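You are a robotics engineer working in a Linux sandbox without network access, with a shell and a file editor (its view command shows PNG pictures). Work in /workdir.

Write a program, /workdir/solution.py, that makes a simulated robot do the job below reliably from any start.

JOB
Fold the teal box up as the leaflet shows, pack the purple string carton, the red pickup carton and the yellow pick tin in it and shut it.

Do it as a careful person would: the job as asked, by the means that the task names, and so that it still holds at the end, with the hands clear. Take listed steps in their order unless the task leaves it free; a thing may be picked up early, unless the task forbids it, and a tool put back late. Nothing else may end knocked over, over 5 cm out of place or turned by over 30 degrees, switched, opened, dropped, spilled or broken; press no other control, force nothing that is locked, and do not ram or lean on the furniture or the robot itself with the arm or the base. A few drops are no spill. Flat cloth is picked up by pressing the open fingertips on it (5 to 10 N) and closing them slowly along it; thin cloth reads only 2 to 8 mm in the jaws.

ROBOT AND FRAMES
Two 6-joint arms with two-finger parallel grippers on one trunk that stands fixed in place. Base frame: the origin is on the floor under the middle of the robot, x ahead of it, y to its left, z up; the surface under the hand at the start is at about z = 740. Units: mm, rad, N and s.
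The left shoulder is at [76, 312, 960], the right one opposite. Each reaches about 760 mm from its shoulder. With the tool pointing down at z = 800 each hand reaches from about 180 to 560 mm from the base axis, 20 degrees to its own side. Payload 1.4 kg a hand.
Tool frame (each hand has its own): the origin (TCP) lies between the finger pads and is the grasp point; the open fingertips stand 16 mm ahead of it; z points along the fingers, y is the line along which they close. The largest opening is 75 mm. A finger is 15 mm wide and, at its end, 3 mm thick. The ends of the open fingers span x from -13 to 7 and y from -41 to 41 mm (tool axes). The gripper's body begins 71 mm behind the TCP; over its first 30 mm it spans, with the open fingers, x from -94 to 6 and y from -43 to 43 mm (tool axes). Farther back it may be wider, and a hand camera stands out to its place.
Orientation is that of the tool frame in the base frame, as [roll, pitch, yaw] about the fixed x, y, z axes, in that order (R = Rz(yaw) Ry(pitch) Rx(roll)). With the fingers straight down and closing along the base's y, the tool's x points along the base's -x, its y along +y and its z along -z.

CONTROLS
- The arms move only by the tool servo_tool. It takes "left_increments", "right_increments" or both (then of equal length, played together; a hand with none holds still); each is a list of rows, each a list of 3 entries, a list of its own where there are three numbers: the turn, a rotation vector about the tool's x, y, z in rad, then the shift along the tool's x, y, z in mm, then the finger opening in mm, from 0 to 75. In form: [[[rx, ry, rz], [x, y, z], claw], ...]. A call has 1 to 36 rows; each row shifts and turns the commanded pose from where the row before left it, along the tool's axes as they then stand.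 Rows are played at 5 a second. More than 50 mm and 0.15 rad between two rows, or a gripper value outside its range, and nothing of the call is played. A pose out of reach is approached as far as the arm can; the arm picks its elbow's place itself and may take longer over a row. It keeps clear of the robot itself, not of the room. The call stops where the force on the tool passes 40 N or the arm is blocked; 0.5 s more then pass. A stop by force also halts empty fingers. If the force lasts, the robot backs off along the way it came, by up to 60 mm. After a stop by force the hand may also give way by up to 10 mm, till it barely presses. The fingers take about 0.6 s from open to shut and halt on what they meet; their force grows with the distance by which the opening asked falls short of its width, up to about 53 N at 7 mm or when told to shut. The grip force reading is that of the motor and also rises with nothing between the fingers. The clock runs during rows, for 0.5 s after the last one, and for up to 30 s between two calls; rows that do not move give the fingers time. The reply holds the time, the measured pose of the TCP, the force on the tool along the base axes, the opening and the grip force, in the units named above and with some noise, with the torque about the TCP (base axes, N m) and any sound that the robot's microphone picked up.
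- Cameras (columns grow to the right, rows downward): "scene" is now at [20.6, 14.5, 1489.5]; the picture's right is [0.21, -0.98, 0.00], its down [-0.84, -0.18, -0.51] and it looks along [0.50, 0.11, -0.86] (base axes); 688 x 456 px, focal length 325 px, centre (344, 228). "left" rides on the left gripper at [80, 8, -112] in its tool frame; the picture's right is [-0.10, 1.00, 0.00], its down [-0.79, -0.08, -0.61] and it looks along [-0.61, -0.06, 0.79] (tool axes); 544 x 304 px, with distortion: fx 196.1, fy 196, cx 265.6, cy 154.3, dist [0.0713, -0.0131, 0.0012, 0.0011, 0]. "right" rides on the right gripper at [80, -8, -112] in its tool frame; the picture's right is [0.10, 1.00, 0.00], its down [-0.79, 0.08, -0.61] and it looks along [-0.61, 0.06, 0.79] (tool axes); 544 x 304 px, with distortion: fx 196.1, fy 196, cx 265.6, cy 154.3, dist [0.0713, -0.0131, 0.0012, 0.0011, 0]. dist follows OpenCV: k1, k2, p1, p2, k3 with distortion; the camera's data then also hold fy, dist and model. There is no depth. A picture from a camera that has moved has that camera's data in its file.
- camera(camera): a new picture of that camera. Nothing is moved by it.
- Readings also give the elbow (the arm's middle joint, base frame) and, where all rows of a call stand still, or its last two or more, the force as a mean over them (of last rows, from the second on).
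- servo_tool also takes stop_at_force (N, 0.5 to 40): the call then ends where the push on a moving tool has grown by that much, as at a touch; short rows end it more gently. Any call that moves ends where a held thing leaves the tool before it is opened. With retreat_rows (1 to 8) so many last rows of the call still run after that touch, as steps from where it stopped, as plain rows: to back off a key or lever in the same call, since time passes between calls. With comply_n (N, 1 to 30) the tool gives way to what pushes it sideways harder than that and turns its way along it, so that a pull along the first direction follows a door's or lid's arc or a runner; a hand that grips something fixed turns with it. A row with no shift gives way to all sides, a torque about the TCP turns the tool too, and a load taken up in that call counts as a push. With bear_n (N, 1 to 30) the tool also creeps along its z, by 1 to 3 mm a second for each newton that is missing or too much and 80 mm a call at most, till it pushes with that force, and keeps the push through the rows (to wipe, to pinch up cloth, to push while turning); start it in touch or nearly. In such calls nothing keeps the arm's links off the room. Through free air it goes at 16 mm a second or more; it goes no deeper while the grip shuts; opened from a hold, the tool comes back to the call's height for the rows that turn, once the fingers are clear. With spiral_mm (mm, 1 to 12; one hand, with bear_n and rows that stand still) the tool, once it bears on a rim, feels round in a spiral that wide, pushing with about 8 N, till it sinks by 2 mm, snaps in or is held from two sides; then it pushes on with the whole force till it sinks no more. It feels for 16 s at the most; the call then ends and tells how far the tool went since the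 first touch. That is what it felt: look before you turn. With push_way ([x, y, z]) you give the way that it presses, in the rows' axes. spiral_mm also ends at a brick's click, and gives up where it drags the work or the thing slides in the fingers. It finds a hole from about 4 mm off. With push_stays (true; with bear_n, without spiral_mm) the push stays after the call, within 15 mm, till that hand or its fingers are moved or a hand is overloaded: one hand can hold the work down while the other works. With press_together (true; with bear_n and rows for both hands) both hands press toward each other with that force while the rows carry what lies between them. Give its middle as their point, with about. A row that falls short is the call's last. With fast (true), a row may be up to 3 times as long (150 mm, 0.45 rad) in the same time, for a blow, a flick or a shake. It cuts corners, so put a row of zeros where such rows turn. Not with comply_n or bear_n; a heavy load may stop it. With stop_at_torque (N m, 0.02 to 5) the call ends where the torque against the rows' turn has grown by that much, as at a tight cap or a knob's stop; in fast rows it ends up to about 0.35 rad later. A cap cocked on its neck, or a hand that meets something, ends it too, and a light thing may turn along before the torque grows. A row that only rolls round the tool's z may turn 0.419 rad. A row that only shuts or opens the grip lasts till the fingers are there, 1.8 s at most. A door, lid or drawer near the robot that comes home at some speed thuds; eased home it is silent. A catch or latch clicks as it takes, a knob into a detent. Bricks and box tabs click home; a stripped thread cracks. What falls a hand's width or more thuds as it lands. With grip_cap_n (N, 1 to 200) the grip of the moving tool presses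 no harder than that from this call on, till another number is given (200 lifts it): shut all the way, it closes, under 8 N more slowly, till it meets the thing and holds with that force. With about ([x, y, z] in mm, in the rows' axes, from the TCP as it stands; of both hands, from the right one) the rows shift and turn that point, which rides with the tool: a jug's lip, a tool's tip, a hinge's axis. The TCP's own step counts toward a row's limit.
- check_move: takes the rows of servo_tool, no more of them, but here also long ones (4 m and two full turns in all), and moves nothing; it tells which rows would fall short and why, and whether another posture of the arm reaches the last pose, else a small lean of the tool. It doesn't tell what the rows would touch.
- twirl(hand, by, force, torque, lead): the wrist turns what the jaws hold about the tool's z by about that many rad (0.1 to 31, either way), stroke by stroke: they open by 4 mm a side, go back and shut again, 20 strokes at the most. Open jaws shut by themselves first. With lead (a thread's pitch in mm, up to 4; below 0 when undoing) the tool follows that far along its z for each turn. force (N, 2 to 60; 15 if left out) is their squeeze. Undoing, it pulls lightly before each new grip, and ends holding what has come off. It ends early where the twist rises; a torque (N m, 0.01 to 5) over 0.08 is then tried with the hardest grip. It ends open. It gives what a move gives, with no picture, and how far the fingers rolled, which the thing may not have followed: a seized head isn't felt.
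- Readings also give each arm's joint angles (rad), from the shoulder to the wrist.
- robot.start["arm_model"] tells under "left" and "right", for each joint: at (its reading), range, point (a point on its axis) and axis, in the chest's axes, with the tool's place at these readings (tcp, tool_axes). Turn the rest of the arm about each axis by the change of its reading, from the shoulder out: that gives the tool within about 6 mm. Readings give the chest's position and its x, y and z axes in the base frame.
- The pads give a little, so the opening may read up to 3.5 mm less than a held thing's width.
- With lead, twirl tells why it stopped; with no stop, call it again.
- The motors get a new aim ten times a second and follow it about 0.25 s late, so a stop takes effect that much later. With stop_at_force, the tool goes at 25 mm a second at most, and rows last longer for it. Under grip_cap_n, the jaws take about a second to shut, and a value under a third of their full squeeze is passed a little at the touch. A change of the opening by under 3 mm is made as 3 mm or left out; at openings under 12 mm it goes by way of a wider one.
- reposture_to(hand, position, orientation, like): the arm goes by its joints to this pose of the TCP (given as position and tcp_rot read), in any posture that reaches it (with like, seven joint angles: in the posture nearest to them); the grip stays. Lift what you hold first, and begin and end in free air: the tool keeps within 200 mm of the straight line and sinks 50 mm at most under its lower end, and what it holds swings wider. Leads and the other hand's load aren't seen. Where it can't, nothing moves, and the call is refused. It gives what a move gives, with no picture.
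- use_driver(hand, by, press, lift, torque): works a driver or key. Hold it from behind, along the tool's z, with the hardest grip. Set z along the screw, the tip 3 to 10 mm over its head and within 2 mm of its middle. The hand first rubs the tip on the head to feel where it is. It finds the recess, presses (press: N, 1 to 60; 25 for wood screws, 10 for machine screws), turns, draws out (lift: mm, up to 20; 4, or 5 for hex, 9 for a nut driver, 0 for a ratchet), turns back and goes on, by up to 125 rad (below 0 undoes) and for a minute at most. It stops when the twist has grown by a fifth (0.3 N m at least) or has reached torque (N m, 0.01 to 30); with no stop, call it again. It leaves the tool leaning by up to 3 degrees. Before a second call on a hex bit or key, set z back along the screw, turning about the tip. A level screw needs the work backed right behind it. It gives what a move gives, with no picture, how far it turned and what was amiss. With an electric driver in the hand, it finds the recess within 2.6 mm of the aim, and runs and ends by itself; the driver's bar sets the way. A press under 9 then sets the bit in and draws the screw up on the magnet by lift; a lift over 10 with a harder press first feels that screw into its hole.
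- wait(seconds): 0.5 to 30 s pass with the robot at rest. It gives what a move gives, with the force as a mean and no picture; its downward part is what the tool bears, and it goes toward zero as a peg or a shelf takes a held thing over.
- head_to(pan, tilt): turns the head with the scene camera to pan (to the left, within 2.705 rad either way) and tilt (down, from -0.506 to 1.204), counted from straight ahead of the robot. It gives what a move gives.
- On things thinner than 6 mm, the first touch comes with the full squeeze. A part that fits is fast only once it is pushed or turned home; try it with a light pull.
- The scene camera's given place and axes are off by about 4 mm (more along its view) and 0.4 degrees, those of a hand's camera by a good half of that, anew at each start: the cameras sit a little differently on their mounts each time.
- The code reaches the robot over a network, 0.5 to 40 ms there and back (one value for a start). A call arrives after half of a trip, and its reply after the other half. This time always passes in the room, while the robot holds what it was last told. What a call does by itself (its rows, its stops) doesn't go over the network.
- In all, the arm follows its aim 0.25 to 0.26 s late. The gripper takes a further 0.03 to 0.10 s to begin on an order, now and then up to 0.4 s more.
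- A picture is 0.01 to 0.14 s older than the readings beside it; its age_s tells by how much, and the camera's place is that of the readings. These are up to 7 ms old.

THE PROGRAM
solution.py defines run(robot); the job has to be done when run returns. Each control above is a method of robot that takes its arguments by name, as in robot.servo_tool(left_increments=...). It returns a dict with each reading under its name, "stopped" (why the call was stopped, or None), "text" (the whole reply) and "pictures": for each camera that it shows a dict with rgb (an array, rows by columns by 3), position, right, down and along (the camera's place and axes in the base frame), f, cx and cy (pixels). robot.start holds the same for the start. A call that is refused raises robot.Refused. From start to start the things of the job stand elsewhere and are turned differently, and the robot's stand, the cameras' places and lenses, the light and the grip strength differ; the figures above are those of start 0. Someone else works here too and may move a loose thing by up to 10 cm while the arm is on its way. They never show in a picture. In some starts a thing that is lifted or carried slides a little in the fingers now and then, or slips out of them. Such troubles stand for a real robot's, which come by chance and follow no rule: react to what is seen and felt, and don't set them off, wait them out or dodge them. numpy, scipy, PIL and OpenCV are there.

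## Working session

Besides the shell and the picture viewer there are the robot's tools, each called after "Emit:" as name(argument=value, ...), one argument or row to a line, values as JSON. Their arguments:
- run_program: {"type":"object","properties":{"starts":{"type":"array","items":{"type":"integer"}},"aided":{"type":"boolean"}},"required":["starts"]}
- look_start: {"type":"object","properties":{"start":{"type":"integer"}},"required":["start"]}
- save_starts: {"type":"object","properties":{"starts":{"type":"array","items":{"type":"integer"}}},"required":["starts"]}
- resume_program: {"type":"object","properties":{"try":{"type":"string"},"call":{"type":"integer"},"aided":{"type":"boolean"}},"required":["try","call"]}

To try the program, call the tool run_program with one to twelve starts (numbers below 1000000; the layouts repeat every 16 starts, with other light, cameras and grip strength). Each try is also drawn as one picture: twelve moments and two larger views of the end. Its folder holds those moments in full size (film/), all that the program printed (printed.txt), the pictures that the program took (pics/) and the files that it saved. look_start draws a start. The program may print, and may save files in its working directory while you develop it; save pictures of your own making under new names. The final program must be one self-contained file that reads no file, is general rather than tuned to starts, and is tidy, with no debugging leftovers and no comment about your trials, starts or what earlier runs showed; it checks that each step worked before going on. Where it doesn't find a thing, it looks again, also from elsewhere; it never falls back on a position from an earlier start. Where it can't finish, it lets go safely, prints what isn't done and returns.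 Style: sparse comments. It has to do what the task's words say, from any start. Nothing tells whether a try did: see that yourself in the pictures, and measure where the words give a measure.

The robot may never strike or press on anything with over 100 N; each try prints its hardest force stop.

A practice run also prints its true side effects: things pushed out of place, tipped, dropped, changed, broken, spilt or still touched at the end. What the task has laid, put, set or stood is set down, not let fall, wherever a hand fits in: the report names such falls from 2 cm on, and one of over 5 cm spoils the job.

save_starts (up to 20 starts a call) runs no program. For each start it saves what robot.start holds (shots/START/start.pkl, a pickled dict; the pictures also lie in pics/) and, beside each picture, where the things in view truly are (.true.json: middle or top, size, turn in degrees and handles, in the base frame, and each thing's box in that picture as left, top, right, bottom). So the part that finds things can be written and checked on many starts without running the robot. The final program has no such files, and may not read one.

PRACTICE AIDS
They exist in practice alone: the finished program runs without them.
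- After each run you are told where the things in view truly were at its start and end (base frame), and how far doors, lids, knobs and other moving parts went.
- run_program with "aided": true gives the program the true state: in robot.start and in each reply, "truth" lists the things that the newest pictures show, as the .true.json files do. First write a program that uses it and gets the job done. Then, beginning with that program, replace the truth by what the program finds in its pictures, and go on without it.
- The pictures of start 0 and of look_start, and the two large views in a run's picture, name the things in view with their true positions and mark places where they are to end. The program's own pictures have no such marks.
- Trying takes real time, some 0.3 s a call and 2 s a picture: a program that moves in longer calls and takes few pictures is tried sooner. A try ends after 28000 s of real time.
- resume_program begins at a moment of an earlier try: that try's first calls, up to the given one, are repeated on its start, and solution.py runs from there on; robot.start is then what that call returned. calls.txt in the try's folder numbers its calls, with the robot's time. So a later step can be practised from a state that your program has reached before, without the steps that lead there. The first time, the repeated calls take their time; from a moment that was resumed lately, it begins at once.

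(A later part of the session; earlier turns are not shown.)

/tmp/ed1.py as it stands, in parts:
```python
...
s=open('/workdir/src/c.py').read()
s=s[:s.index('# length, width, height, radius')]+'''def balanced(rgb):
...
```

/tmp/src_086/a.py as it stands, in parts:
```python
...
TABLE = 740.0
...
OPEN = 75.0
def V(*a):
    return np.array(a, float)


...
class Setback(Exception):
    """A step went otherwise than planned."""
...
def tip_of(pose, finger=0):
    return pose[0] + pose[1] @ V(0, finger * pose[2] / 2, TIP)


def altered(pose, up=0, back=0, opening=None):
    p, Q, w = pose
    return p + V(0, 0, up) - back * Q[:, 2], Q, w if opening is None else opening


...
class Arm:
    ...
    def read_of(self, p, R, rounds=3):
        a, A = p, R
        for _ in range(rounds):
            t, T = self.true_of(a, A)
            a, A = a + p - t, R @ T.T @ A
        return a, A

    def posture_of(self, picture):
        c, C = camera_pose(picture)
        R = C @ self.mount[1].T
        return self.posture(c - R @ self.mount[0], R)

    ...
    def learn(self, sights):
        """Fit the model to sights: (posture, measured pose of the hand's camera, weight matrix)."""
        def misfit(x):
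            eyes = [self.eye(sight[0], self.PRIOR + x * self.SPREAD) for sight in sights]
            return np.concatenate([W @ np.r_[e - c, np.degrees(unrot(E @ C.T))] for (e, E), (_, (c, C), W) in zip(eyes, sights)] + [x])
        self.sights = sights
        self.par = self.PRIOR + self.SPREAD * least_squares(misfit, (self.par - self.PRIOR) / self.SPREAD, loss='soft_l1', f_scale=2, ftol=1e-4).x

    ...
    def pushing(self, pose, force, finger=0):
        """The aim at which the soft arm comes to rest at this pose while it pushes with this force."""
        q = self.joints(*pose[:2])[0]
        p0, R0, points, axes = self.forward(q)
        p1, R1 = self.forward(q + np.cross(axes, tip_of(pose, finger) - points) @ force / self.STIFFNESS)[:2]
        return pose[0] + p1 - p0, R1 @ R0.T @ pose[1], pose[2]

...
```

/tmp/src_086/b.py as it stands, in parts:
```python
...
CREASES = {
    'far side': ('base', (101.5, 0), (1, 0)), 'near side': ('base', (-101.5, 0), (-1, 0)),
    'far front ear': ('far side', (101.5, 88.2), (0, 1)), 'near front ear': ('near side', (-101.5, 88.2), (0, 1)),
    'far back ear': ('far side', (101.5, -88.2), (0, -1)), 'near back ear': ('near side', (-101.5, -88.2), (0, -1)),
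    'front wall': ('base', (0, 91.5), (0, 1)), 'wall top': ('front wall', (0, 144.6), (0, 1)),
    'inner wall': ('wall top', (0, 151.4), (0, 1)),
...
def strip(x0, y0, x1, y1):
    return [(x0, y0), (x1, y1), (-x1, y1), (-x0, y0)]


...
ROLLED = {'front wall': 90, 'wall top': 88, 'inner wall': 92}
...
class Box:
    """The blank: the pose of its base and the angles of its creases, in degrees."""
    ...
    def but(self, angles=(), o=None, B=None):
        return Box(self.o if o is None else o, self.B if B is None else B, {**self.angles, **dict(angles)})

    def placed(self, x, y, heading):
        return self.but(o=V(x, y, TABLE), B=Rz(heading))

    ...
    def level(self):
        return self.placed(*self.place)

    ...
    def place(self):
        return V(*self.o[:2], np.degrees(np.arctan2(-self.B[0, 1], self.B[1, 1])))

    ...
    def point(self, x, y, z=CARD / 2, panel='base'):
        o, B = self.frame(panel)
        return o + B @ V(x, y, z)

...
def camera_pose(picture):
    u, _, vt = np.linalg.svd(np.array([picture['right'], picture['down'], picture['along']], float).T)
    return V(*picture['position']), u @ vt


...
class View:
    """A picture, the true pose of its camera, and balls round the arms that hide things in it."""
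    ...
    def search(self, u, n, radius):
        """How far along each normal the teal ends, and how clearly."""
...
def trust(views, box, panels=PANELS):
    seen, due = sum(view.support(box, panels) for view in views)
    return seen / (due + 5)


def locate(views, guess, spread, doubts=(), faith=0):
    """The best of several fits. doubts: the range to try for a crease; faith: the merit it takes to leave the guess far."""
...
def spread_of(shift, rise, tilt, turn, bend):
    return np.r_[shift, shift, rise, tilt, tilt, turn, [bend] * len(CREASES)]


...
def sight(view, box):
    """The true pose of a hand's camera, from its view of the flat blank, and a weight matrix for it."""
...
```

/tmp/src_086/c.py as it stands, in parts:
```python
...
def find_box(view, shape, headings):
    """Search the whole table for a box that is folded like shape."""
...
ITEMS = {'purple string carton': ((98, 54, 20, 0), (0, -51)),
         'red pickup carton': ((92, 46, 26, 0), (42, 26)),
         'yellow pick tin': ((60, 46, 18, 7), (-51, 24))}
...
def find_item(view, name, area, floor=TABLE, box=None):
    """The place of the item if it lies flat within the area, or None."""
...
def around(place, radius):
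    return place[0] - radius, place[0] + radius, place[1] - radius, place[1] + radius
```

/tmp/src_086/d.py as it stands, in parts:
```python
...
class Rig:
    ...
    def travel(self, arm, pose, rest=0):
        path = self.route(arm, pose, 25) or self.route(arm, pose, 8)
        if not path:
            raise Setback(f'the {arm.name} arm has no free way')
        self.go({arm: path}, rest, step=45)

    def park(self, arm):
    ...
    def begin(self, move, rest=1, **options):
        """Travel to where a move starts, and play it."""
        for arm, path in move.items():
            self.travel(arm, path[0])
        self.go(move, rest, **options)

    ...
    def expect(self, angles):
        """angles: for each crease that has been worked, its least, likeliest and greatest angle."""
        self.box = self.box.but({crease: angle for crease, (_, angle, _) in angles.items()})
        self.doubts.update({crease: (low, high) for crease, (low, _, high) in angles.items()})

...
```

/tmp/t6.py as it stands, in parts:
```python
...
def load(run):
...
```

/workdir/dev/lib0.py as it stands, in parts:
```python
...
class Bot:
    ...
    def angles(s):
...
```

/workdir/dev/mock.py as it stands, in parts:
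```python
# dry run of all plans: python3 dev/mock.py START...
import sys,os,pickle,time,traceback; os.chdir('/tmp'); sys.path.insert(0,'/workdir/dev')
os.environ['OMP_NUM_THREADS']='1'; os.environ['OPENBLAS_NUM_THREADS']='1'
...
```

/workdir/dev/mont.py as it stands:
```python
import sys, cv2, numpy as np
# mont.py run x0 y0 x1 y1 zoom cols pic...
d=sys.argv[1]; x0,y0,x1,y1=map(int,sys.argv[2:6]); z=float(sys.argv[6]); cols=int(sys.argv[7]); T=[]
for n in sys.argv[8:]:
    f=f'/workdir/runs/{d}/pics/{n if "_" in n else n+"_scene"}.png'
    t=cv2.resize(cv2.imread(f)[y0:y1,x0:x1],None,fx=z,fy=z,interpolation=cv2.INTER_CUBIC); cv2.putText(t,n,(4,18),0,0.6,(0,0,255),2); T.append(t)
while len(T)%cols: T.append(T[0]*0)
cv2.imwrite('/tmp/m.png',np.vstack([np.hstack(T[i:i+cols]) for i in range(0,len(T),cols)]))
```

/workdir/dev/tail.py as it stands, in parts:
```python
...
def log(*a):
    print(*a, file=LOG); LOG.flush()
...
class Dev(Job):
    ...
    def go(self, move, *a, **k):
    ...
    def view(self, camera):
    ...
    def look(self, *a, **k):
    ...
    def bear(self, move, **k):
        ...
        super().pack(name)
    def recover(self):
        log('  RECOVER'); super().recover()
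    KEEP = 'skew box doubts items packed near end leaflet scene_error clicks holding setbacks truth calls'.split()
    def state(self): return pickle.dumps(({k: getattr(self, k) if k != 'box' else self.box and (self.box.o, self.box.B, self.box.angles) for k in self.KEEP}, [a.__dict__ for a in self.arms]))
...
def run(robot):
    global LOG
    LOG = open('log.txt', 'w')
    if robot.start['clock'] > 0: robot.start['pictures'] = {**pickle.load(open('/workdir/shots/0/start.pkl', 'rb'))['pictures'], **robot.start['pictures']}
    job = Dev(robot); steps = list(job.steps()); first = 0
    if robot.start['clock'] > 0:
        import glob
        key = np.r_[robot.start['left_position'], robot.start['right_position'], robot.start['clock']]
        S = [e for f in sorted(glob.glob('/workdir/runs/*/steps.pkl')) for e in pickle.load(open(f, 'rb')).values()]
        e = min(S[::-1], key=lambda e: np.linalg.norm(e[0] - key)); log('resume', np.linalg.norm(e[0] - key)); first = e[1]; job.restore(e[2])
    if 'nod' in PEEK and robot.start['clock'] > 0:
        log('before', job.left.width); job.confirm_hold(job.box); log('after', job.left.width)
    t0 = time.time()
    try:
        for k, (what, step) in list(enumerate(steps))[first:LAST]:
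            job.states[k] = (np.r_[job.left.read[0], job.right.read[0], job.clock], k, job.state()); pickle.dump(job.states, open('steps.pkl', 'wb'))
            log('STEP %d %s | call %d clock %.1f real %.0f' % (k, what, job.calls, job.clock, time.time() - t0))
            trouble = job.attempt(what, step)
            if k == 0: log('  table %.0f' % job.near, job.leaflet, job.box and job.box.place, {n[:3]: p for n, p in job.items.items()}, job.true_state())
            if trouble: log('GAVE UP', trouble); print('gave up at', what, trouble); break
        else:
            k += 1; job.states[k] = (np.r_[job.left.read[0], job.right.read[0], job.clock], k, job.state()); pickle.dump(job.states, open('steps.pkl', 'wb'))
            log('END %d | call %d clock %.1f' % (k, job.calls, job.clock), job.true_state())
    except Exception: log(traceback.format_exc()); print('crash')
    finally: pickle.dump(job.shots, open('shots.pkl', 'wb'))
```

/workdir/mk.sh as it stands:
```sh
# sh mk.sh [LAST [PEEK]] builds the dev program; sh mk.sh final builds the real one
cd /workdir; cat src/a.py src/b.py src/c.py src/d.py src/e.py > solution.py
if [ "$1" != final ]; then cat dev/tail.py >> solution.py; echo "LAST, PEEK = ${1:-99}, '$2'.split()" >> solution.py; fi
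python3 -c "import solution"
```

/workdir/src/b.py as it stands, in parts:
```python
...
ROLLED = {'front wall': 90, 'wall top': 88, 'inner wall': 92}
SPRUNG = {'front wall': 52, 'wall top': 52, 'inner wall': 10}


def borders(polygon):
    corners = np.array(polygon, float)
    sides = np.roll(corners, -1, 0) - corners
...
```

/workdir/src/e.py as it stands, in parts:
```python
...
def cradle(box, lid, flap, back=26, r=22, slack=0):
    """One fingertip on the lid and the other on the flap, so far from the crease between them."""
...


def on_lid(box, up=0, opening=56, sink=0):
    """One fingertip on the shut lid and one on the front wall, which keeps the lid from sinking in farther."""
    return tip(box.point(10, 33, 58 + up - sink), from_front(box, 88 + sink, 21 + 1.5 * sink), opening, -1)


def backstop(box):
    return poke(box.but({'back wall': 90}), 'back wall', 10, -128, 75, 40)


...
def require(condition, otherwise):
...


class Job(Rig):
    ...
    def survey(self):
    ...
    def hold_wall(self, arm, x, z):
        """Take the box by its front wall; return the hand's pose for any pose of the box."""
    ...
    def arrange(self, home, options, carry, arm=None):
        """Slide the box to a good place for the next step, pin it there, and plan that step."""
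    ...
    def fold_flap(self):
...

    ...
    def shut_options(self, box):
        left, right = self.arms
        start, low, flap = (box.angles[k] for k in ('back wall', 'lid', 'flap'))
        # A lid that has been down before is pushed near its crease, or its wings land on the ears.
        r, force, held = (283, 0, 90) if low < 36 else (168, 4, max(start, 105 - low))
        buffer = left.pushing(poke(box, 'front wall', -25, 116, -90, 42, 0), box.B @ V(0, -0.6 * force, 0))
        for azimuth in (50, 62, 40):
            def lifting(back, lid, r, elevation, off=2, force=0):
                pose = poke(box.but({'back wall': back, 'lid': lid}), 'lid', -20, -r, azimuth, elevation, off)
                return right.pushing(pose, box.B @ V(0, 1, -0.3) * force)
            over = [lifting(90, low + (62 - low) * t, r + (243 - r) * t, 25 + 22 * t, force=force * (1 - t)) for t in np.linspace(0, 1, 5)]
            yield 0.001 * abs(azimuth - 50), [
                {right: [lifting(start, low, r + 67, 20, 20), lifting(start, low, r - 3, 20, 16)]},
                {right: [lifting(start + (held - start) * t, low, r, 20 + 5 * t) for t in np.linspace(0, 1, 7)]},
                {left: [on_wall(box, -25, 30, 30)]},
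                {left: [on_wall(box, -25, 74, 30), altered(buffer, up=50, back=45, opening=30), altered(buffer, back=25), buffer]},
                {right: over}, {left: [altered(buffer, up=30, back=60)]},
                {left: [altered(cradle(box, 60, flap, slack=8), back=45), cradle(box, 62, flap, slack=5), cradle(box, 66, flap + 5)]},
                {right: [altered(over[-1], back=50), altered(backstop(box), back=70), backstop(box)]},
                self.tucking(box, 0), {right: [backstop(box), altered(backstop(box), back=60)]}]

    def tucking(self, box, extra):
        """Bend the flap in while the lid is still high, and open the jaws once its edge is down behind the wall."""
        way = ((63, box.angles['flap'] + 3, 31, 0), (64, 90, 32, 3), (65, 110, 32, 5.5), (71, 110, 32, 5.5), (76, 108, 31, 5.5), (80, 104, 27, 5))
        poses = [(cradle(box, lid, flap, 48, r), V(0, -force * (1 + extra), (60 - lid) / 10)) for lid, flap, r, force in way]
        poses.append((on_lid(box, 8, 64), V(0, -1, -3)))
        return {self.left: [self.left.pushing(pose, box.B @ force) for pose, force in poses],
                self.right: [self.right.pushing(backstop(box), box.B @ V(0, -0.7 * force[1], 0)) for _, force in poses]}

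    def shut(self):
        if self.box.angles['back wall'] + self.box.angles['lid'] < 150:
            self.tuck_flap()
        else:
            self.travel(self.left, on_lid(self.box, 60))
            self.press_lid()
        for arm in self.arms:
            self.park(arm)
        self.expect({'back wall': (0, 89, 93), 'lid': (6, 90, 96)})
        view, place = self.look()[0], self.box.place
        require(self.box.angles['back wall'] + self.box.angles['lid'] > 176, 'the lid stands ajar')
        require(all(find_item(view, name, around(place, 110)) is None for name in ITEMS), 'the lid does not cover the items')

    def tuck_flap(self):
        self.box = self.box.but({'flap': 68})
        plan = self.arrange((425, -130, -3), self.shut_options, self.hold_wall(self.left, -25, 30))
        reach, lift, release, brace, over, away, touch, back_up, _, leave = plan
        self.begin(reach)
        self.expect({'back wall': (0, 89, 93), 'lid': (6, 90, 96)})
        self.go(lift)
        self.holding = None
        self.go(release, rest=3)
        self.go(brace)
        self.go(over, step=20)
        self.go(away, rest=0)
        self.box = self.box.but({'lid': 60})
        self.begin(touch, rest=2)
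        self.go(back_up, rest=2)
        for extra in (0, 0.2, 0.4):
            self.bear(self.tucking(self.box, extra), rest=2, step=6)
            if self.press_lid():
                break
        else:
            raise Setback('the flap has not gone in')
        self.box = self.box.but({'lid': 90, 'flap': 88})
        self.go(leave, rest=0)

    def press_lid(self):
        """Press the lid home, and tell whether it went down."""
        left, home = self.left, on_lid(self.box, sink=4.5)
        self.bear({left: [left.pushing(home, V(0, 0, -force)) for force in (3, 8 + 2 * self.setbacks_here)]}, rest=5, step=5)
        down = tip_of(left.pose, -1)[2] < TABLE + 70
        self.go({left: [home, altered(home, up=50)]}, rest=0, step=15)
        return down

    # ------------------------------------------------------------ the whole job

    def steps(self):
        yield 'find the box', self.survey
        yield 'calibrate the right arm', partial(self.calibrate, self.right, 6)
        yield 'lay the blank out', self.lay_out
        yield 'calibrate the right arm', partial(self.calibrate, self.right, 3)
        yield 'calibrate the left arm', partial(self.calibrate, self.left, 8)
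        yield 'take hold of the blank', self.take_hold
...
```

View /tmp/m.png

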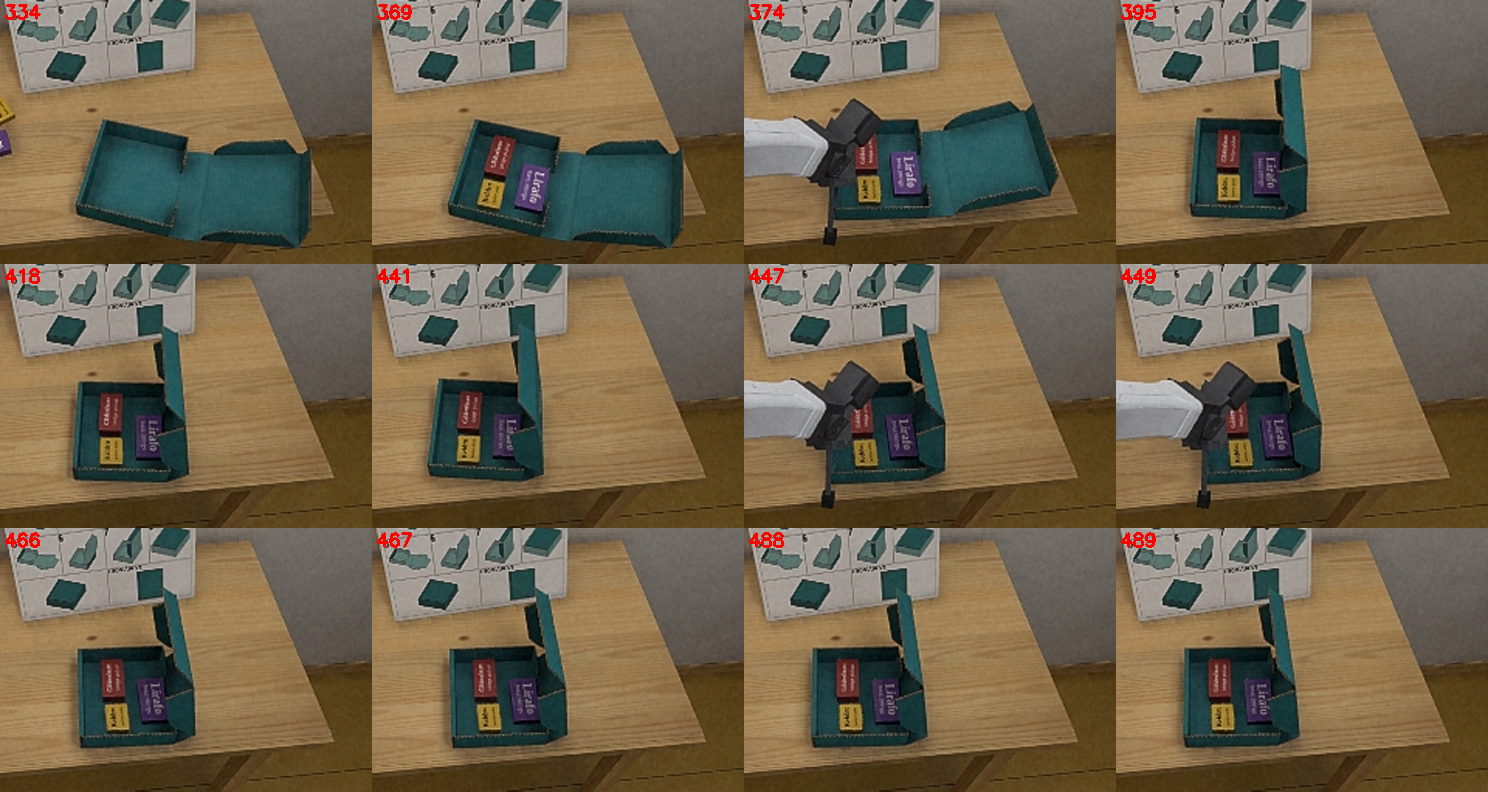

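Emit:
save_starts(
  starts=[96,101],
)

```text
shots/96: start.pkl, pics/000_scene.true.json, pics/000_right.true.json, pics/000_left.true.json
shots/101: start.pkl, pics/000_scene.true.json, pics/000_right.true.json, pics/000_left.true.json
```

```bash
cd /workdir; ls runs/089_start96/pics | grep png | head -48 | tr '\n' ' '; echo; cat runs/089_start96/pics/008_right.json; echo; cat runs/089_start96/pics/005_scene.json
```

```text
000_left.png 000_right.png 000_scene.png 005_scene.png 008_right.png 010_right.png 013_right.png 015_right.png 018_right.png 020_right.png 023_scene.png 035_scene.png 047_scene.png 059_scene.png 071_scene.png 074_right.png 076_right.png 079_right.png 081_scene.png 084_left.png 086_left.png 089_left.png 093_left.png 097_left.png 101_left.png 103_left.png 105_left.png 108_scene.png 114_scene.png 116_scene.png 125_scene.png 127_scene.png 131_scene.png 135_scene.png 136_right.png 139_scene.png 148_scene.png 149_right.png 152_scene.png 156_scene.png 160_scene.png 161_right.png 170_scene.png 171_right.png 174_scene.png 182_scene.png 183_right.png 192_scene.png 
{"position": [381.9, -365.7, 925.5], "right": [-0.3681, 0.9097, 0.1919], "down": [0.3469, -0.057, 0.9362], "along": [0.8626, 0.4112, -0.2946], "f": 196.1, "cx": 265.6, "cy": 154.3, "fy": 196.0, "dist": [0.0713, -0.0131, 0.0012, 0.0011, 0], "model": "radial", "age_s": 0.117}
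{"position": [20.7, -6.5, 1488.3], "right": [-0.0971, -0.9953, 0.0], "down": [-0.8637, 0.0842, -0.497], "along": [0.4946, -0.0482, -0.8678], "f": 261.3, "cx": 344.0, "cy": 228.0, "age_s": 0.099}
```

```bash
cd /workdir; sh mk.sh 99 ""; cat > dev/rebuild.py <<'E'
# rebuild.py RUN START STEP LASTPIC 'angles dict' -> /tmp/state.pkl : the Job's state of a final-build try, from its pictures (arms parked)
import sys, glob, json, pickle, cv2, numpy as np
sys.path.insert(0,'/workdir'); import solution as S; from solution import *
d='/workdir/runs/'+sys.argv[1]; start=pickle.load(open('/workdir/shots/%s/start.pkl'%sys.argv[2],'rb')); S.LOG=sys.stdout; S.PEEK=[]
def pic(f):
    p=json.load(open(f[:-3]+'json')); p['rgb']=cv2.imread(f)[...,::-1].copy(); return p
files=[f for f in sorted(glob.glob(d+'/pics/*.png')) if '000_' not in f]
class Fake:
    def camera(self,camera): return dict(pictures={camera:pic(self.f)})
    def head_to(self,**k): return None
R=Fake(); R.start=start; job=Dev(R); job.take=lambda r:r; job.park=lambda a:None
def parked():
    for a in job.arms: a.aim=a.read=a.read_of(*a.rest[:2]); a.grip=a.width=0
parked(); R.f=files[0]; job.survey(); lefts=0
for f in files[1:]:
    R.f=f; cam=f.split('_')[-1][:-4]; parked()
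    if cam=='scene':
        if lefts or int(f.split('/')[-1][:3])>int(sys.argv[4]): break
        job.box=find_box(job.view('scene'),job.box,job.box.place[2]+np.arange(-20,21,4)).level(); job.look()
    else:
        a=job.arms[cam=='right']; lefts+=cam=='left'; c,C=camera_pose(pic(f)); Q=C@a.mount[1].T; a.read=c-Q@a.mount[0],Q
        v=job.view(cam); s=sight(v,job.box)
        if s: a.learn(a.sights+[(a.posture_of(v.picture),*s)])
parked(); R.f=d+'/pics/%s_scene.png'%sys.argv[4]; ang=eval(sys.argv[5])
if ang:
    job.box=job.box.but({**{k:89 for k in CREASES},**ROLLED,**ang}); job.box=find_box(job.view('scene'),job.box,np.arange(-40,21,4)).level()
    job.expect({k:(v-15,v,v+15) for k,v in ang.items()}); job.clicks=2
if int(sys.argv[3])==25: job.items={}; job.packed={k:V(*s,0) for k,(_,s) in ITEMS.items()}
job.look(); print([len(a.sights) for a in job.arms],[a.par for a in job.arms],job.items)
pickle.dump((None,int(sys.argv[3]),job.state()),open('/tmp/state_%s.pkl'%sys.argv[2],'wb'))
E
python3 dev/rebuild.py 089_start96 96 25 369 "{'back wall':8,'lid':20,'flap':67}" 2>&1 | cut -c1-420
python3 - <<'E'
import sys; sys.path.insert(0,'/workdir/dev'); from sub import *
sub('dev/tail.py',"""log('resume', np.linalg.norm(e[0] - key)); first""","""log('resume', np.linalg.norm(e[0] - key))
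        e = next((pickle.load(open('/tmp/state_%s.pkl' % w[6:], 'rb')) for w in PEEK if w.startswith('state=')), e); first""")
E
sh mk.sh 26 "state=96 tuck_flap press_lid"
```

```text
  look #8 0s trust 0.92 [ 494.3 -114.4  -14.1] roll -0  | 
  look #10 0s trust 0.89 [442.3 -98.2 -15.6] roll -0  | 
  look #12 0s trust 0.86 [ 433.6 -130.9   -8.4] roll -0  | 
  look #14 0s trust 0.88 [ 413.2 -129.7   -4.9] roll -0  | 
  look #16 0s trust 0.88 [ 423.1 -130.    -0.9] roll -0  | 
  look #21 0s trust 0.88 [ 423.1 -130.1   -0.9] roll -0  | 
  look #31 0s trust 0.80 [ 404.5 -117.8  -20.7] roll -0 bw=17 lid=6 flap=71 | 
[8, 9] [array([ 0. , -1.7,  1.1,  3.4, -1.7,  2.8, -0.1, -0.4, -0. , 11.7,  1.9, -8.4,  1.9, -0.6,  2. , -0.1,  0. , -0. , -0. ,  0.9, -0.3,  0.3,  2. ,  0.1]), array([ 0.2, -0.6,  1.1, -0.2,  1.9, -1.4, -0.1, -0.9,  0.1, -2.8,  2.4, -0.1, -0.2,  2.5,  0.7,  0.2,  0.2, -0.2, -0. ,  0.8, -0.5,  1. ,  1.6,  0. ])] {}
```

Emit:
resume_program(
  try="089_start96",
  call=333,
  aided=true,
)

```text
start 96: the program ran to its end; ended at 969 s after 66 calls; force stops 0; side effects: none; picture: runs/091_start96/film.png
truly, at the start (base frame, mm): teal box middle [500.0, -110.0, 741.0], turned 166.0 degrees; purple string carton middle [521.0, 194.0, 750.0], turned 102.0 degrees; teal box inside top [500.0, -112.0, 743.0], turned 166.0 degrees; red pickup carton middle [395.0, 247.0, 753.0], turned 86.0 degrees; yellow pick tin middle [615.0, 166.0, 749.0], turned 29.0 degrees; teal box right front ear middle [405.0, 35.0, 741.0], turned to -0.0 degrees (shut 90.0, open 0.0); teal box right side middle [376.0, -79.0, 741.0], turned to 0.0 degrees (shut 90.0, open 0.0); teal box right back ear middle [348.0, -193.0, 741.0], turned to 0.0 degrees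 (shut 90.0, open 0.0); teal box inner wall middle [543.0, 62.0, 741.0], turned to -0.0 degrees (shut 90.0, open 0.0); teal box right lid wing middle [329.0, -310.0, 741.0], turned to 0.0 degrees (shut 90.0, open 0.0); teal box wall top middle [536.0, 33.0, 741.0], turned to -0.0 degrees (shut 90.0, open 0.0); teal box front wall middle [529.0, 4.0, 741.0], turned to -0.0 degrees (shut 90.0, open 0.0); teal box back wall middle [472.0, -225.0, 741.0], turned to -0.0 degrees (shut 90.0, open 0.0); teal box lid middle [444.0, -335.0, 741.0], turned to 0.0 degrees (shut 90.0, open 0.0); caddy middle [500.0, 440.0, 756.0], turned -90.0 degrees
truly, at the end (base frame, mm): teal box middle [431.0, -119.0, 741.0], turned 177.0 degrees; purple string carton middle [420.0, -174.0, 753.0], turned 177.0 degrees; teal box inside top [431.0, -121.0, 743.0], turned 177.0 degrees; red pickup carton middle [477.0, -98.0, 756.0], turned -4.0 degrees; yellow pick tin middle [389.0, -95.0, 752.0], turned -2.0 degrees; caddy middle [500.0, 440.0, 756.0], turned -90.0 degrees; teal box right back ear middle [354.0, -203.0, 768.0], turned to 89.5 degrees (shut 90.0, open 0.0); teal box back wall middle [426.0, -212.0, 768.0], turned to 87.6 degrees (shut 90.0, open 0.0); teal box left back ear middle [498.0, -212.0, 768.0], turned to 89.5 degrees (shut 90.0, open 0.0)
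truly, parts that move: teal box right front ear turns from 90 (shut) to 0 (open) degrees: -0 at the start, -28 to 148.8 on the way, 89.6 at the end; teal box right side turns from 90 (shut) to 0 (open) degrees: 0 at the start, -4.3 to 146.9 on the way, 89.8 at the end; teal box right back ear turns from 90 (shut) to 0 (open) degrees: 0 at the start, -27.9 to 149.2 on the way, 89.5 at the end; teal box inner wall turns from 90 (shut) to 0 (open) degrees: -0 at the start, -0 to 109.3 on the way, 92.8 at the end; teal box right lid wing turns from 90 (shut) to 0 (open) degrees: 0 at the start, -0.8 to 152.2 on the way, 89.5 at the end; teal box wall top turns from 90 (shut) to 0 (open) degrees: -0 at the start, -0 to 98.2 on the way, 86.4 at the end; teal box front wall turns from 90 (shut) to 0 (open) degrees: -0 at the start, -0.6 to 90.6 on the way, 89.5 at the end; teal box back wall turns from 90 (shut) to 0 (open) degrees: -0 at the start, -1.8 to 90.5 on the way, 87.6 at the end
Setback while trying to shut the lid: the lid stands ajar.
```

```bash
cd /workdir; python3 - <<'E'
import re
for l in open('runs/091_start96/log.txt'):
    l=re.sub(r'\b(fs|ns|ffe|nfe|fw|wt|iw)=\S+ ?','',l.rstrip()); l=re.sub(r'\s+',' ',l).replace('tuck_flap','tf').replace(' tilt 0','')
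    print(l[:150])
E
```

```text
resume 5.014977567247972
STEP 25 shut the lid | call 32 clock 853.6 real 0
 860 begin l [-23.9 82.6 30.1] err [ 1.1 -5.6 0.1] F [-1. 0.1 0. ] w 34.0
 862 hold_wall l [-24.2 83.6 29.9] err [ 0.8 -4.7 -0.1] F [ 0.4 -0.1 0.5] w 8.8
 spot [ 425. -130. -3.] -> [ 425. -115. -3.] 0.4s
 864 arrange l [-30. 78.9 29.8] err [ 2.5 -7.1 6. ] F [-3.4 3.2 3.5] w 8.8
 look #0 864s trust 0.80 [ 422.1 -123.7 -4.4] roll -0 | T[[ 427. -119. 741.] -4] fbe=87 nbe=87 bw=13 flap=68
 867 arrange l [-24.7 92.3 29.7] err [ -0. -12.3 5.9] F [-1.5 -2.4 4.3] w 8.8
 look #1 867s trust 0.80 [ 422.8 -121. -3.5] roll -0 | T[[ 428. -117. 741.] -3] fbe=87 nbe=87 bw=12 flap=68
 choose arrange worth 0.20 room 0.20
 872 begin r [ -17.5 -275.7 47.6] err [ 2.2 -1.6 -5.7] F [ 0.7 -1.3 -1.1] w 0.0
 876 tf r [-18.5 -80.8 187.1] err [ 1.4 0.1 -5.8] F [ 0.7 -1.3 -0.7] w 0.0
 T[[ 428. -116. 742.] -3] fbe=87 nbe=87 bw=12 lid=23 flap=68 fwg=91 nwg=90
 877 tf l [-26.5 85.6 25. ] err [-1.5 -2.7 -5.1] F [-0.1 0.5 -0.6] w 29.9
 T[[ 428. -116. 741.] -3] fbe=87 nbe=87 bw=12 lid=23 flap=68 fwg=91 nwg=90
 881 tf l [-26.6 91.4 24.9] err [-1.6 -2.1 -1.3] F [-1.8 2.4 1.8] w 0.0
 T[[ 428. -118. 741.] -3] fbe=87 nbe=87 bw=12 lid=23 flap=68 fwg=91 nwg=90
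 883 tf r [-12.9 -1.4 110.4] err [6.5 4.8 5.7] F [-1.6 -0.6 0.9] w 0.0
 T[[ 428. -118. 741.] -3] fbe=87 nbe=87 bw=90 lid=60 flap=68 fwg=91 nwg=90
 884 tf l [-26.9 132.8 88.9] err [-1.9 -5.4 -7.4] F [ 5. -1.6 -2.9] w 0.0
 T[[ 428. -118. 741.] -3] fbe=87 nbe=90 bw=90 lid=60 flap=68 fwg=91 nwg=90
 890 begin l [ 8.2 58.3 110. ] err [-1.8 -3.3 -2.8] F [-6.4 5. -1. ] w 40.5
 893 tf r [ 16.2 -95.8 38.8] err [ 5.8 -1.7 0.6] F [-0.8 -2.2 1.8] w 0.0
 T[[ 429. -119. 741.] -4] fbe=90 nbe=90 bw=90 lid=69 flap=69 fwg=91 nwg=90
 898 tf l [ 6. 46.5 69.7] err [ 3. -16.7 16.5] F [ 2.5 -1.7 6. ] w 62.6
 898 tf r [ 15.9 -95.1 37.2] err [ 6. -2.8 -1.9] F [ 1.6 -1.7 0.3] w 0.0
 T[[ 429. -119. 741.] -4] fbe=90 nbe=90 bw=90 lid=80 flap=104 fwg=91 nwg=90
 901 press_lid l [ 5.6 45.2 64.6] err [ 14.9 -27.1 45.4] F [-2.4 5.3 11.5] w 59.8
 T[[ 430. -120. 741.] -4] fbe=90 nbe=89 bw=87 lid=87 flap=100 fwg=91 nwg=90
 903 press_lid l [ 5.5 55.7 94.5] err [ -4.2 -5.3 -10.3] F [-3. 3.7 -1.3] w 55.8
 T[[ 430. -119. 741.] -4] fbe=90 nbe=90 bw=88 lid=86 flap=92 fwg=91 nwg=90
 904 tf r [ -2.2 -138.4 69.3] err [-0.4 0.2 -7.3] F [-0. 0.4 -3. ] w 0.0
 T[[ 430. -119. 741.] -4] fbe=89 nbe=89 bw=86 lid=78 flap=72 fwg=91 nwg=90
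 look #12 913s trust 0.81 [ 425.7 -122.6 -4.5] roll -0 bw=48 lid=49 | T[[ 431. -118. 741.] -4] fbe=87 nbe=87 bw=48 lid=49 flap=71 fwg=90 nwg=90
 SETBACK Setback('the lid stands ajar') ['shut', 'require'] T[[ 431. -118. 741.] -4] fbe=87 nbe=87 bw=48 lid=49 flap=71 fwg=90 nwg=90
 RECOVER
 look #13 913s trust 0.83 [ 425.8 -122.4 -4.4] roll -0 | T[[ 431. -118. 741.] -4] fbe=87 nbe=87 bw=48 lid=49 flap=71 fwg=90 nwg=90
 921 begin l [-26.5 81.4 30.8] err [-1.4 -6.8 0.8] F [-0.2 0.4 1.3] w 34.0
 923 hold_wall l [-27.2 84. 28.1] err [-2.2 -4.3 -2. ] F [-0.7 0.3 1. ] w 8.8
 spot [ 425. -130. -3.] -> None 0.1s
 924 arrange l [-27.5 83.7 27.7] err [-2.4 -4.6 3.7] F [-1.5 0.9 2.1] w 8.8
 choose arrange worth 0.18 room 0.18
 930 begin r [ -18. -140.2 59.6] err [ 1.9 2.3 -3.8] F [-1.1 0.6 4.6] w 0.0
 932 tf r [ -15.6 -120.3 66.2] err [ 4. -1.5 -3.3] F [-0.7 -0.8 -1.2] w 0.0
 T[[ 430. -123. 741.] -4] fbe=88 nbe=88 bw=59 lid=50 flap=71 fwg=90 nwg=90
 933 tf l [-27.7 83.5 28.1] err [-2.6 -4.8 -2. ] F [-1.1 1.7 0.3] w 29.9
 T[[ 430. -123. 741.] -4] fbe=88 nbe=88 bw=59 lid=50 flap=71 fwg=90 nwg=90
 937 tf l [-27.6 85.1 33.5] err [-0.5 -1.2 2.7] F [-2.7 2.6 2.8] w 0.0
 T[[ 430. -125. 741.] -4] fbe=88 nbe=88 bw=61 lid=53 flap=71 fwg=90 nwg=90
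 939 tf r [-18.4 -8.5 97.1] err [ 1.5 -1.8 -7.3] F [-1.3 -0.6 -0.9] w 0.0
 T[[ 431. -125. 741.] -4] fbe=88 nbe=90 bw=90 lid=67 flap=71 fwg=90 nwg=90
 940 tf l [-27.9 126.8 93.1] err [-1.4 -5.1 -6.9] F [-0.2 -1.1 -2.9] w 0.0
 T[[ 431. -125. 741.] -4] fbe=88 nbe=90 bw=90 lid=68 flap=71 fwg=90 nwg=90
 946 begin l [ 8.8 56.1 106.3] err [-1.2 -5.4 -6.4] F [-7.3 6.2 -1.5] w 41.1
 948 tf r [ 14.7 -97.9 39.9] err [ 4.3 -3.8 1.7] F [-1. -2.5 3.2] w 0.0
 T[[ 432. -123. 741.] -4] fbe=90 nbe=90 bw=89 lid=70 flap=75 fwg=90 nwg=90
 954 tf l [ 5.6 52.9 59.2] err [ 2.6 -10.7 6. ] F [-2.9 2.6 1.4] w 64.9
 954 tf r [ 14.2 -95.1 33.6] err [ 4.6 -2.7 -5.4] F [ 1.1 -0.6 0.2] w 0.0
 T[[ 431. -119. 741.] -3] fbe=90 nbe=90 bw=88 lid=89 flap=90 fwg=90 nwg=90
 958 press_lid l [ 4.9 55.5 53.7] err [ 19.1 -21.1 43.2] F [-3.1 1.1 10.9] w 55.8
 T[[ 431. -119. 741.] -3] fbe=90 nbe=90 bw=89 lid=93 flap=87 fwg=90 nwg=90
 960 press_lid l [ 7.6 55.1 96.2] err [-2.5 -6.1 -8.6] F [-4.4 4.7 -2.9] w 55.8
 T[[ 431. -119. 741.] -3] fbe=90 nbe=90 bw=89 lid=93 flap=87 fwg=90 nwg=90
 961 tf r [ -2. -138.5 69.7] err [-0.1 0.2 -6.9] F [ 0.2 -0.2 -2.7] w 0.0
 T[[ 431. -119. 741.] -3] fbe=90 nbe=90 bw=88 lid=93 flap=87 fwg=90 nwg=90
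 look #24 969s trust 0.86 [ 426.8 -122.5 -3.3] roll -0 bw=86 lid=92 | T[[ 431. -119. 741.] -3] fbe=90 nbe=90 bw=88 lid=93 flap=87 fwg=90 nwg=90
END 26 | call 98 clock 969.0 T[[ 431. -119. 741.] -3] fbe=90 nbe=90 bw=88 lid=93 flap=87 fwg=90 nwg=90
```

```bash
cd /workdir; python3 - <<'E'
import re,glob
for d in sorted(glob.glob('runs/08[2345]_*'))+['runs/091_start96']:
    L=open(d+'/log.txt').read().split('STEP 25')
    if len(L)<2: continue
    L=[l for l in L[1].split('\n') if not l.strip().startswith(('T[','!'))]
    out=[]
    for i,l in enumerate(L):
        if 'press_lid l' in l and 'press_lid' not in L[i-1]:
            def f(l):
                m=re.search(r'\[(.*?)\] err \[(.*?)\] F.* w (\S+)',l); p=list(map(float,m[1].split())); w=float(m[3]); return 'Yo%3.0f z%3.0f w%3.0f'%(p[1]+w/2,p[2],w)
            try: out.append('x%3.0f '%float(re.search(r'\[\s*(\S+)',l)[1])+f(L[i-2])+' > '+f(l))
            except: out.append('press '+f(l))
        if 'ajar' in l or 'not gone' in l: out.append('FAIL')
    print(d[5:],' | '.join(out))
E
```

```text
082_start48 x  5 Yo 84 z 62 w 64 > Yo 83 z 58 w 56
082_start49 x  6 Yo 85 z 62 w 65 > Yo 83 z 59 w 56
082_start51 x  8 Yo 88 z 61 w 65 > Yo 85 z 58 w 56
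082_start52 x  5 Yo 86 z 64 w 64 > Yo 83 z 59 w 56
082_start54 x 10 Yo 87 z 66 w 64 > Yo 85 z 59 w 56
082_start55 x 10 Yo 88 z 63 w 64 > Yo 88 z 59 w 56
082_start56 x  9 Yo 88 z 66 w 64 > Yo 85 z 61 w 56
082_start58 x  7 Yo 89 z 63 w 64 > Yo 86 z 59 w 56
082_start60 x  7 Yo 87 z 62 w 64 > Yo 85 z 59 w 56
082_start61 x 11 Yo 90 z 64 w 65 > Yo 87 z 58 w 56
082_start62 x  7 Yo 86 z 62 w 64 > Yo 84 z 60 w 56
082_start63 x  8 Yo 84 z 62 w 65 > Yo 82 z 55 w 56
083_start33 x  4 Yo 86 z 60 w 64 > Yo 80 z 53 w 55
083_start39 x  9 Yo 89 z 63 w 64 > Yo 87 z 56 w 55
083_start45 x 17 Yo 78 z 79 w 65 > Yo 80 z 56 w 56
083_start49 x 10 Yo 85 z 71 w 65 > Yo 84 z 54 w 56
083_start52 x -8 Yo 96 z 54 w 65 > Yo100 z 25 w 56 | FAIL | x-10 Yo 95 z 56 w 64 > Yo100 z 24 w 55 | FAIL | x-11 Yo 93 z 56 w 64 > Yo 99 z 24 w 56 | FAIL | x  5 Yo 88 z 63 w 65 > Yo 85 z 56 w 56
083_start8 x  5 Yo 87 z 63 w 64 > Yo 84 z 57 w 55
085_start3 x  4 Yo 85 z 61 w 64 > Yo 81 z 53 w 56
085_start4 x  6 Yo 90 z 61 w 65 > Yo 86 z 41 w 56 | FAIL | x  9 Yo 89 z 66 w 64 > Yo 88 z 56 w 55
085_start45 x  6 Yo 89 z 63 w 64 > Yo 86 z 57 w 56
085_start52 x 10 Yo 88 z 63 w 64 > Yo 86 z 57 w 56
085_start64 x  6 Yo 86 z 61 w 64 > Yo 85 z 56 w 56
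085_start70 x  8 Yo 83 z 67 w 64 > Yo 85 z 58 w 56
085_start71 x  8 Yo 90 z 64 w 65 > Yo 87 z 56 w 56
091_start96 x  6 Yo 78 z 70 w 63 > Yo 75 z 65 w 60 | FAIL | x  5 Yo 85 z 59 w 65 > Yo 83 z 54 w 56
```

```bash
cd /workdir; python3 - <<'E'
import sys; sys.path.insert(0,'/workdir'); import pickle, solution as S; from solution import *
shots=pickle.load(open('runs/091_start96/shots.pkl','rb')); T=[]
for i,s in enumerate(shots):
    if abs(s['clock']-884)<.8 or abs(s['clock']-940.4)<.8:
        v=View({**s['pic'],'rgb':cv2.imdecode(s['pic']['rgb'],1)},s['pose'],s['balls']); T.append(v.picture['rgb'][120:300,250:520,::-1])
        b=Box(*s['box'])
        for dy,fl in ((0,68),(14,68),(-12,40)):
            g=b.but({'lid':60,'back wall':90,'flap':fl}); g=g.placed(*(g.place+(0,dy,0)))
            r=locate([v],g,spread_of(8,.7,.4,3,2.5),{'lid':(48,75),'flap':(14,86)})
            print(i,'%.0f'%s['clock'],b.place,r.place,'%.2f'%trust([v],r),{k:round(r.angles[k]) for k in ('back wall','lid','flap')},s['truth']['teal box']['centre'],s['truth']['teal box lid']['now'],s['truth']['teal box lid flap']['now'])
cv2.imwrite('/tmp/m.png',cv2.resize(np.hstack(T),None,fx=2,fy=2,interpolation=cv2.INTER_CUBIC))
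E
```

```text
5 883 [ 422.8 -121.    -3.5] [ 423.  -120.4   -2.6] 0.84 {'back wall': 90, 'lid': 60, 'flap': 72} [428.0, -118.0, 741.0] 60.0 67.8
5 883 [ 422.8 -121.    -3.5] [ 423.  -120.3   -2.6] 0.84 {'back wall': 90, 'lid': 60, 'flap': 72} [428.0, -118.0, 741.0] 60.0 67.8
5 883 [ 422.8 -121.    -3.5] [ 423.  -121.3   -3.3] 0.84 {'back wall': 89, 'lid': 62, 'flap': 65} [428.0, -118.0, 741.0] 60.0 67.8
6 884 [ 422.8 -121.    -3.5] [ 423.  -121.8   -3.2] 0.85 {'back wall': 90, 'lid': 61, 'flap': 68} [428.0, -118.0, 741.0] 60.0 67.8
6 884 [ 422.8 -121.    -3.5] [ 423.1 -120.3   -2.8] 0.85 {'back wall': 91, 'lid': 60, 'flap': 72} [428.0, -118.0, 741.0] 60.0 67.8
6 884 [ 422.8 -121.    -3.5] [ 422.8 -122.1   -3.5] 0.83 {'back wall': 89, 'lid': 62, 'flap': 61} [428.0, -118.0, 741.0] 60.0 67.8
18 940 [ 425.8 -122.4   -4.4] [ 425.6 -130.1   -4.5] 0.86 {'back wall': 90, 'lid': 67, 'flap': 71} [431.0, -125.0, 741.0] 67.6 71.2
18 940 [ 425.8 -122.4   -4.4] [ 425.6 -130.1   -4.5] 0.86 {'back wall': 90, 'lid': 67, 'flap': 71} [431.0, -125.0, 741.0] 67.6 71.2
18 940 [ 425.8 -122.4   -4.4] [ 425.8 -128.8   -4.5] 0.85 {'back wall': 89, 'lid': 69, 'flap': 71} [431.0, -125.0, 741.0] 67.6 71.2
```

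View /tmp/m.png

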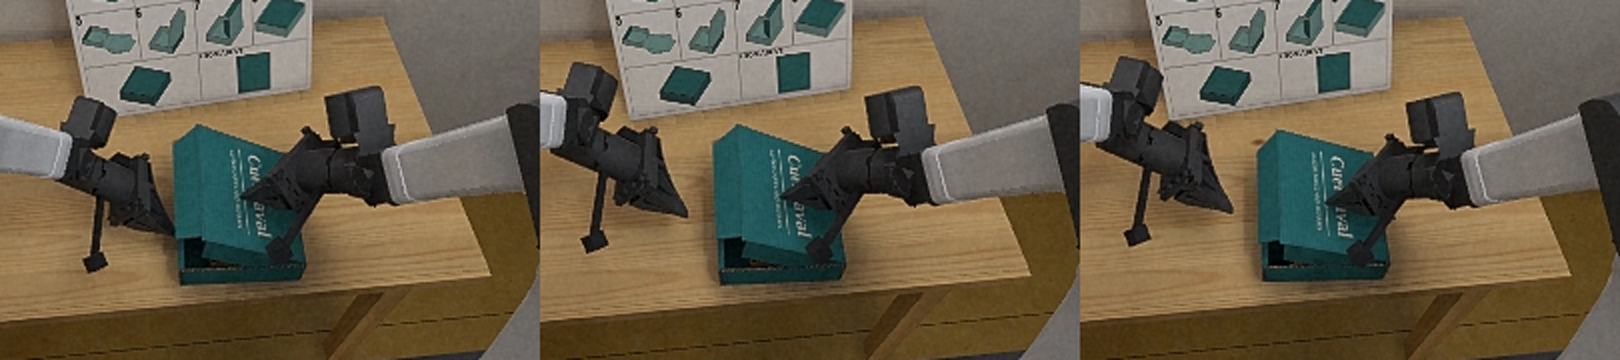

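```bash
cd /workdir; python3 - <<'E'
import sys; sys.path.insert(0,'/workdir/dev'); from sub import *
sub('e',
"def on_lid(box, up=0, opening=56, sink=0):","def on_lid(box, up=0, opening=56, sink=0, outer=90):",
"box.point(10, 33, 58 + up - sink)","box.point(10, outer - opening, 58 + up - sink)",
"on_lid(box, 8, 64), V(0, -1, -3)","on_lid(box, 8, 64, outer=97), V(0, -1, -3)",
"""        start, low, flap = (box.angles[k] for k in ('back wall', 'lid', 'flap'))
""","""        start, low = box.angles['back wall'], box.angles['lid']
""",
"""                {right: over}, {left: [altered(buffer, up=30, back=60)]},
                {left: [altered(cradle(box, 60, flap, slack=8), back=45), cradle(box, 62, flap, slack=5), cradle(box, 66, flap + 5)]},
                {right: [altered(over[-1], back=50), altered(backstop(box), back=70), backstop(box)]},
                self.tucking(box, 0), {right: [backstop(box), altered(backstop(box), back=60)]}]
""","""                {right: over}, {left: [altered(buffer, up=30, back=60)]}, *self.tuck_plan(box, over[-1])]

    def tuck_plan(self, box, lifting):
        left, right = self.arms
        return [{left: [altered(cradle(box, 60, 68, slack=8), back=45), cradle(box, 62, 68, slack=5), cradle(box, 66, 73)]},
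                {right: [altered(lifting, back=50), altered(backstop(box), back=70), backstop(box)]},
                self.tucking(box, 0), {right: [backstop(box), altered(backstop(box), back=60)]}]
""",
"((63, box.angles['flap'] + 3, 31, 0),","((63, 71, 31, 0),")
cut('e',"    def shut(self):","    # ------------------------------------------------------------ the whole job",'''    def shut(self):
        if self.box.angles['back wall'] + self.box.angles['lid'] < 150:
            self.tuck_flap()
        else:
            self.travel(self.left, on_lid(self.box, 60))
            self.press_lid()
        for arm in self.arms:
            self.park(arm)
        self.expect(LID_DOWN)
        view, place = self.look()[0], self.box.place
        self.expect(FLAP_BENT)
        require(self.box.angles['back wall'] + self.box.angles['lid'] > 176, 'the lid stands ajar')
        require(all(find_item(view, name, around(place, 110)) is None for name in ITEMS), 'the lid does not cover the items')

    def tuck_flap(self):
        if self.box.angles['flap'] < 50:
            self.fold_flap()
        reach, lift, release, brace, over, away, *_ = self.arrange((425, -130, -3), self.shut_options, self.hold_wall(self.left, -25, 30))
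        self.begin(reach)
        self.expect(LID_DOWN)
        self.go(lift)
        self.holding = None
        self.go(release, rest=3)
        self.go(brace)
        self.go(over, step=20)
        self.go(away, rest=2)
        self.expect({'back wall': (84, 90, 93), 'lid': (48, 60, 75), **FLAP_BENT})
        self.look(faith=6)
        self.expect(LID_DOWN)
        require(self.box.angles['flap'] >= 50, 'the flap has sprung back')
        self.box = self.box.but({'lid': 60})
        touch, back_up, _, leave = self.tuck_plan(self.box, over[self.right][-1])
        self.begin(touch, rest=2)
        self.go(back_up, rest=2)
        for extra in (0, 0.2, 0.4):
            self.bear(self.tucking(self.box, extra), rest=2, step=6)
            if self.press_lid():
                break
        else:
            raise Setback('the flap has not gone in')
        self.box = self.box.but({'lid': 90, 'flap': 88})
        self.go(leave, rest=0)

    def press_lid(self):
        """Press the lid home, and tell whether it went down. A finger left on the flap would wedge it, so the jaws make up for the arm's lag."""
        left, box = self.left, self.box
        opening = np.clip(87.5 - (tip_of(left.pose, -1) - box.o) @ box.B[:, 1], 56, OPEN)
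        home = on_lid(box, 0, opening, sink=4.5)
        self.bear({left: [left.pushing(on_lid(box, 7, opening, outer=94), V(0, 0, -3))]}, rest=3, step=10)
        self.bear({left: [left.pushing(home, V(0, 0, -force)) for force in (3, 8 + 2 * self.setbacks_here)]}, rest=5, step=5)
        down = tip_of(left.pose, -1)[2] < TABLE + 70
        self.go({left: [home, altered(home, up=50)]}, rest=0, step=15)
        return down

''')
sub('e',"""def backstop(box):""","""def backstop(box):""")
sub('b',"""SPRUNG = {'front wall': 52, 'wall top': 52, 'inner wall': 10}
""","""SPRUNG = {'front wall': 52, 'wall top': 52, 'inner wall': 10}
# least, likeliest and greatest angles
LID_DOWN = {'back wall': (0, 89, 93), 'lid': (6, 90, 96)}
FLAP_BENT = {'flap': (14, 68, 86)}
""")
sub('dev/tail.py',"    def recover(self):\n        log(","""    def tucking(self, box, extra):
        m = super().tucking(box, extra)
        if 'flat%d' % self.setbacks_here in PEEK and traceback.extract_stack()[-2].name == 'tuck_flap':
            m[self.left] = [cradle(box, 62, 40, slack=8)] + [self.left.pushing(on_lid(box, u, 30, outer=65), V(0, 0, -f)) for u, f in ((55, 2), (30, 5), (20, 9), (10, 12))]
            self.bear(m, rest=10, step=8); self.go({self.left: [altered(self.left.pose, up=70)]}); raise Setback('flattened on purpose')
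        return m
    def press_lid(self):
        if 'spring%d' % self.setbacks_here in PEEK: self.go({self.left: [altered(self.left.pose, up=60)]}); return True
        return super().press_lid()
    def recover(self):
        log(""")
E
cat > dev/sl.py <<'E'
import re,sys
for l in open(sys.argv[1]+'/log.txt'):
    if len(sys.argv)>2 and not re.search(sys.argv[2],l): continue
    l=re.sub(r'\b(fs|ns|ffe|nfe|fbe|nbe|fw|wt|iw|fwg|nwg)=\S+ ?','',l.rstrip()); l=re.sub(r'\s+',' ',l).replace('tuck_flap','tf').replace(' tilt 0','')
    print(l[:170])
E
sh mk.sh 26 "state=96 press_lid"
```

```text
(no output)
```

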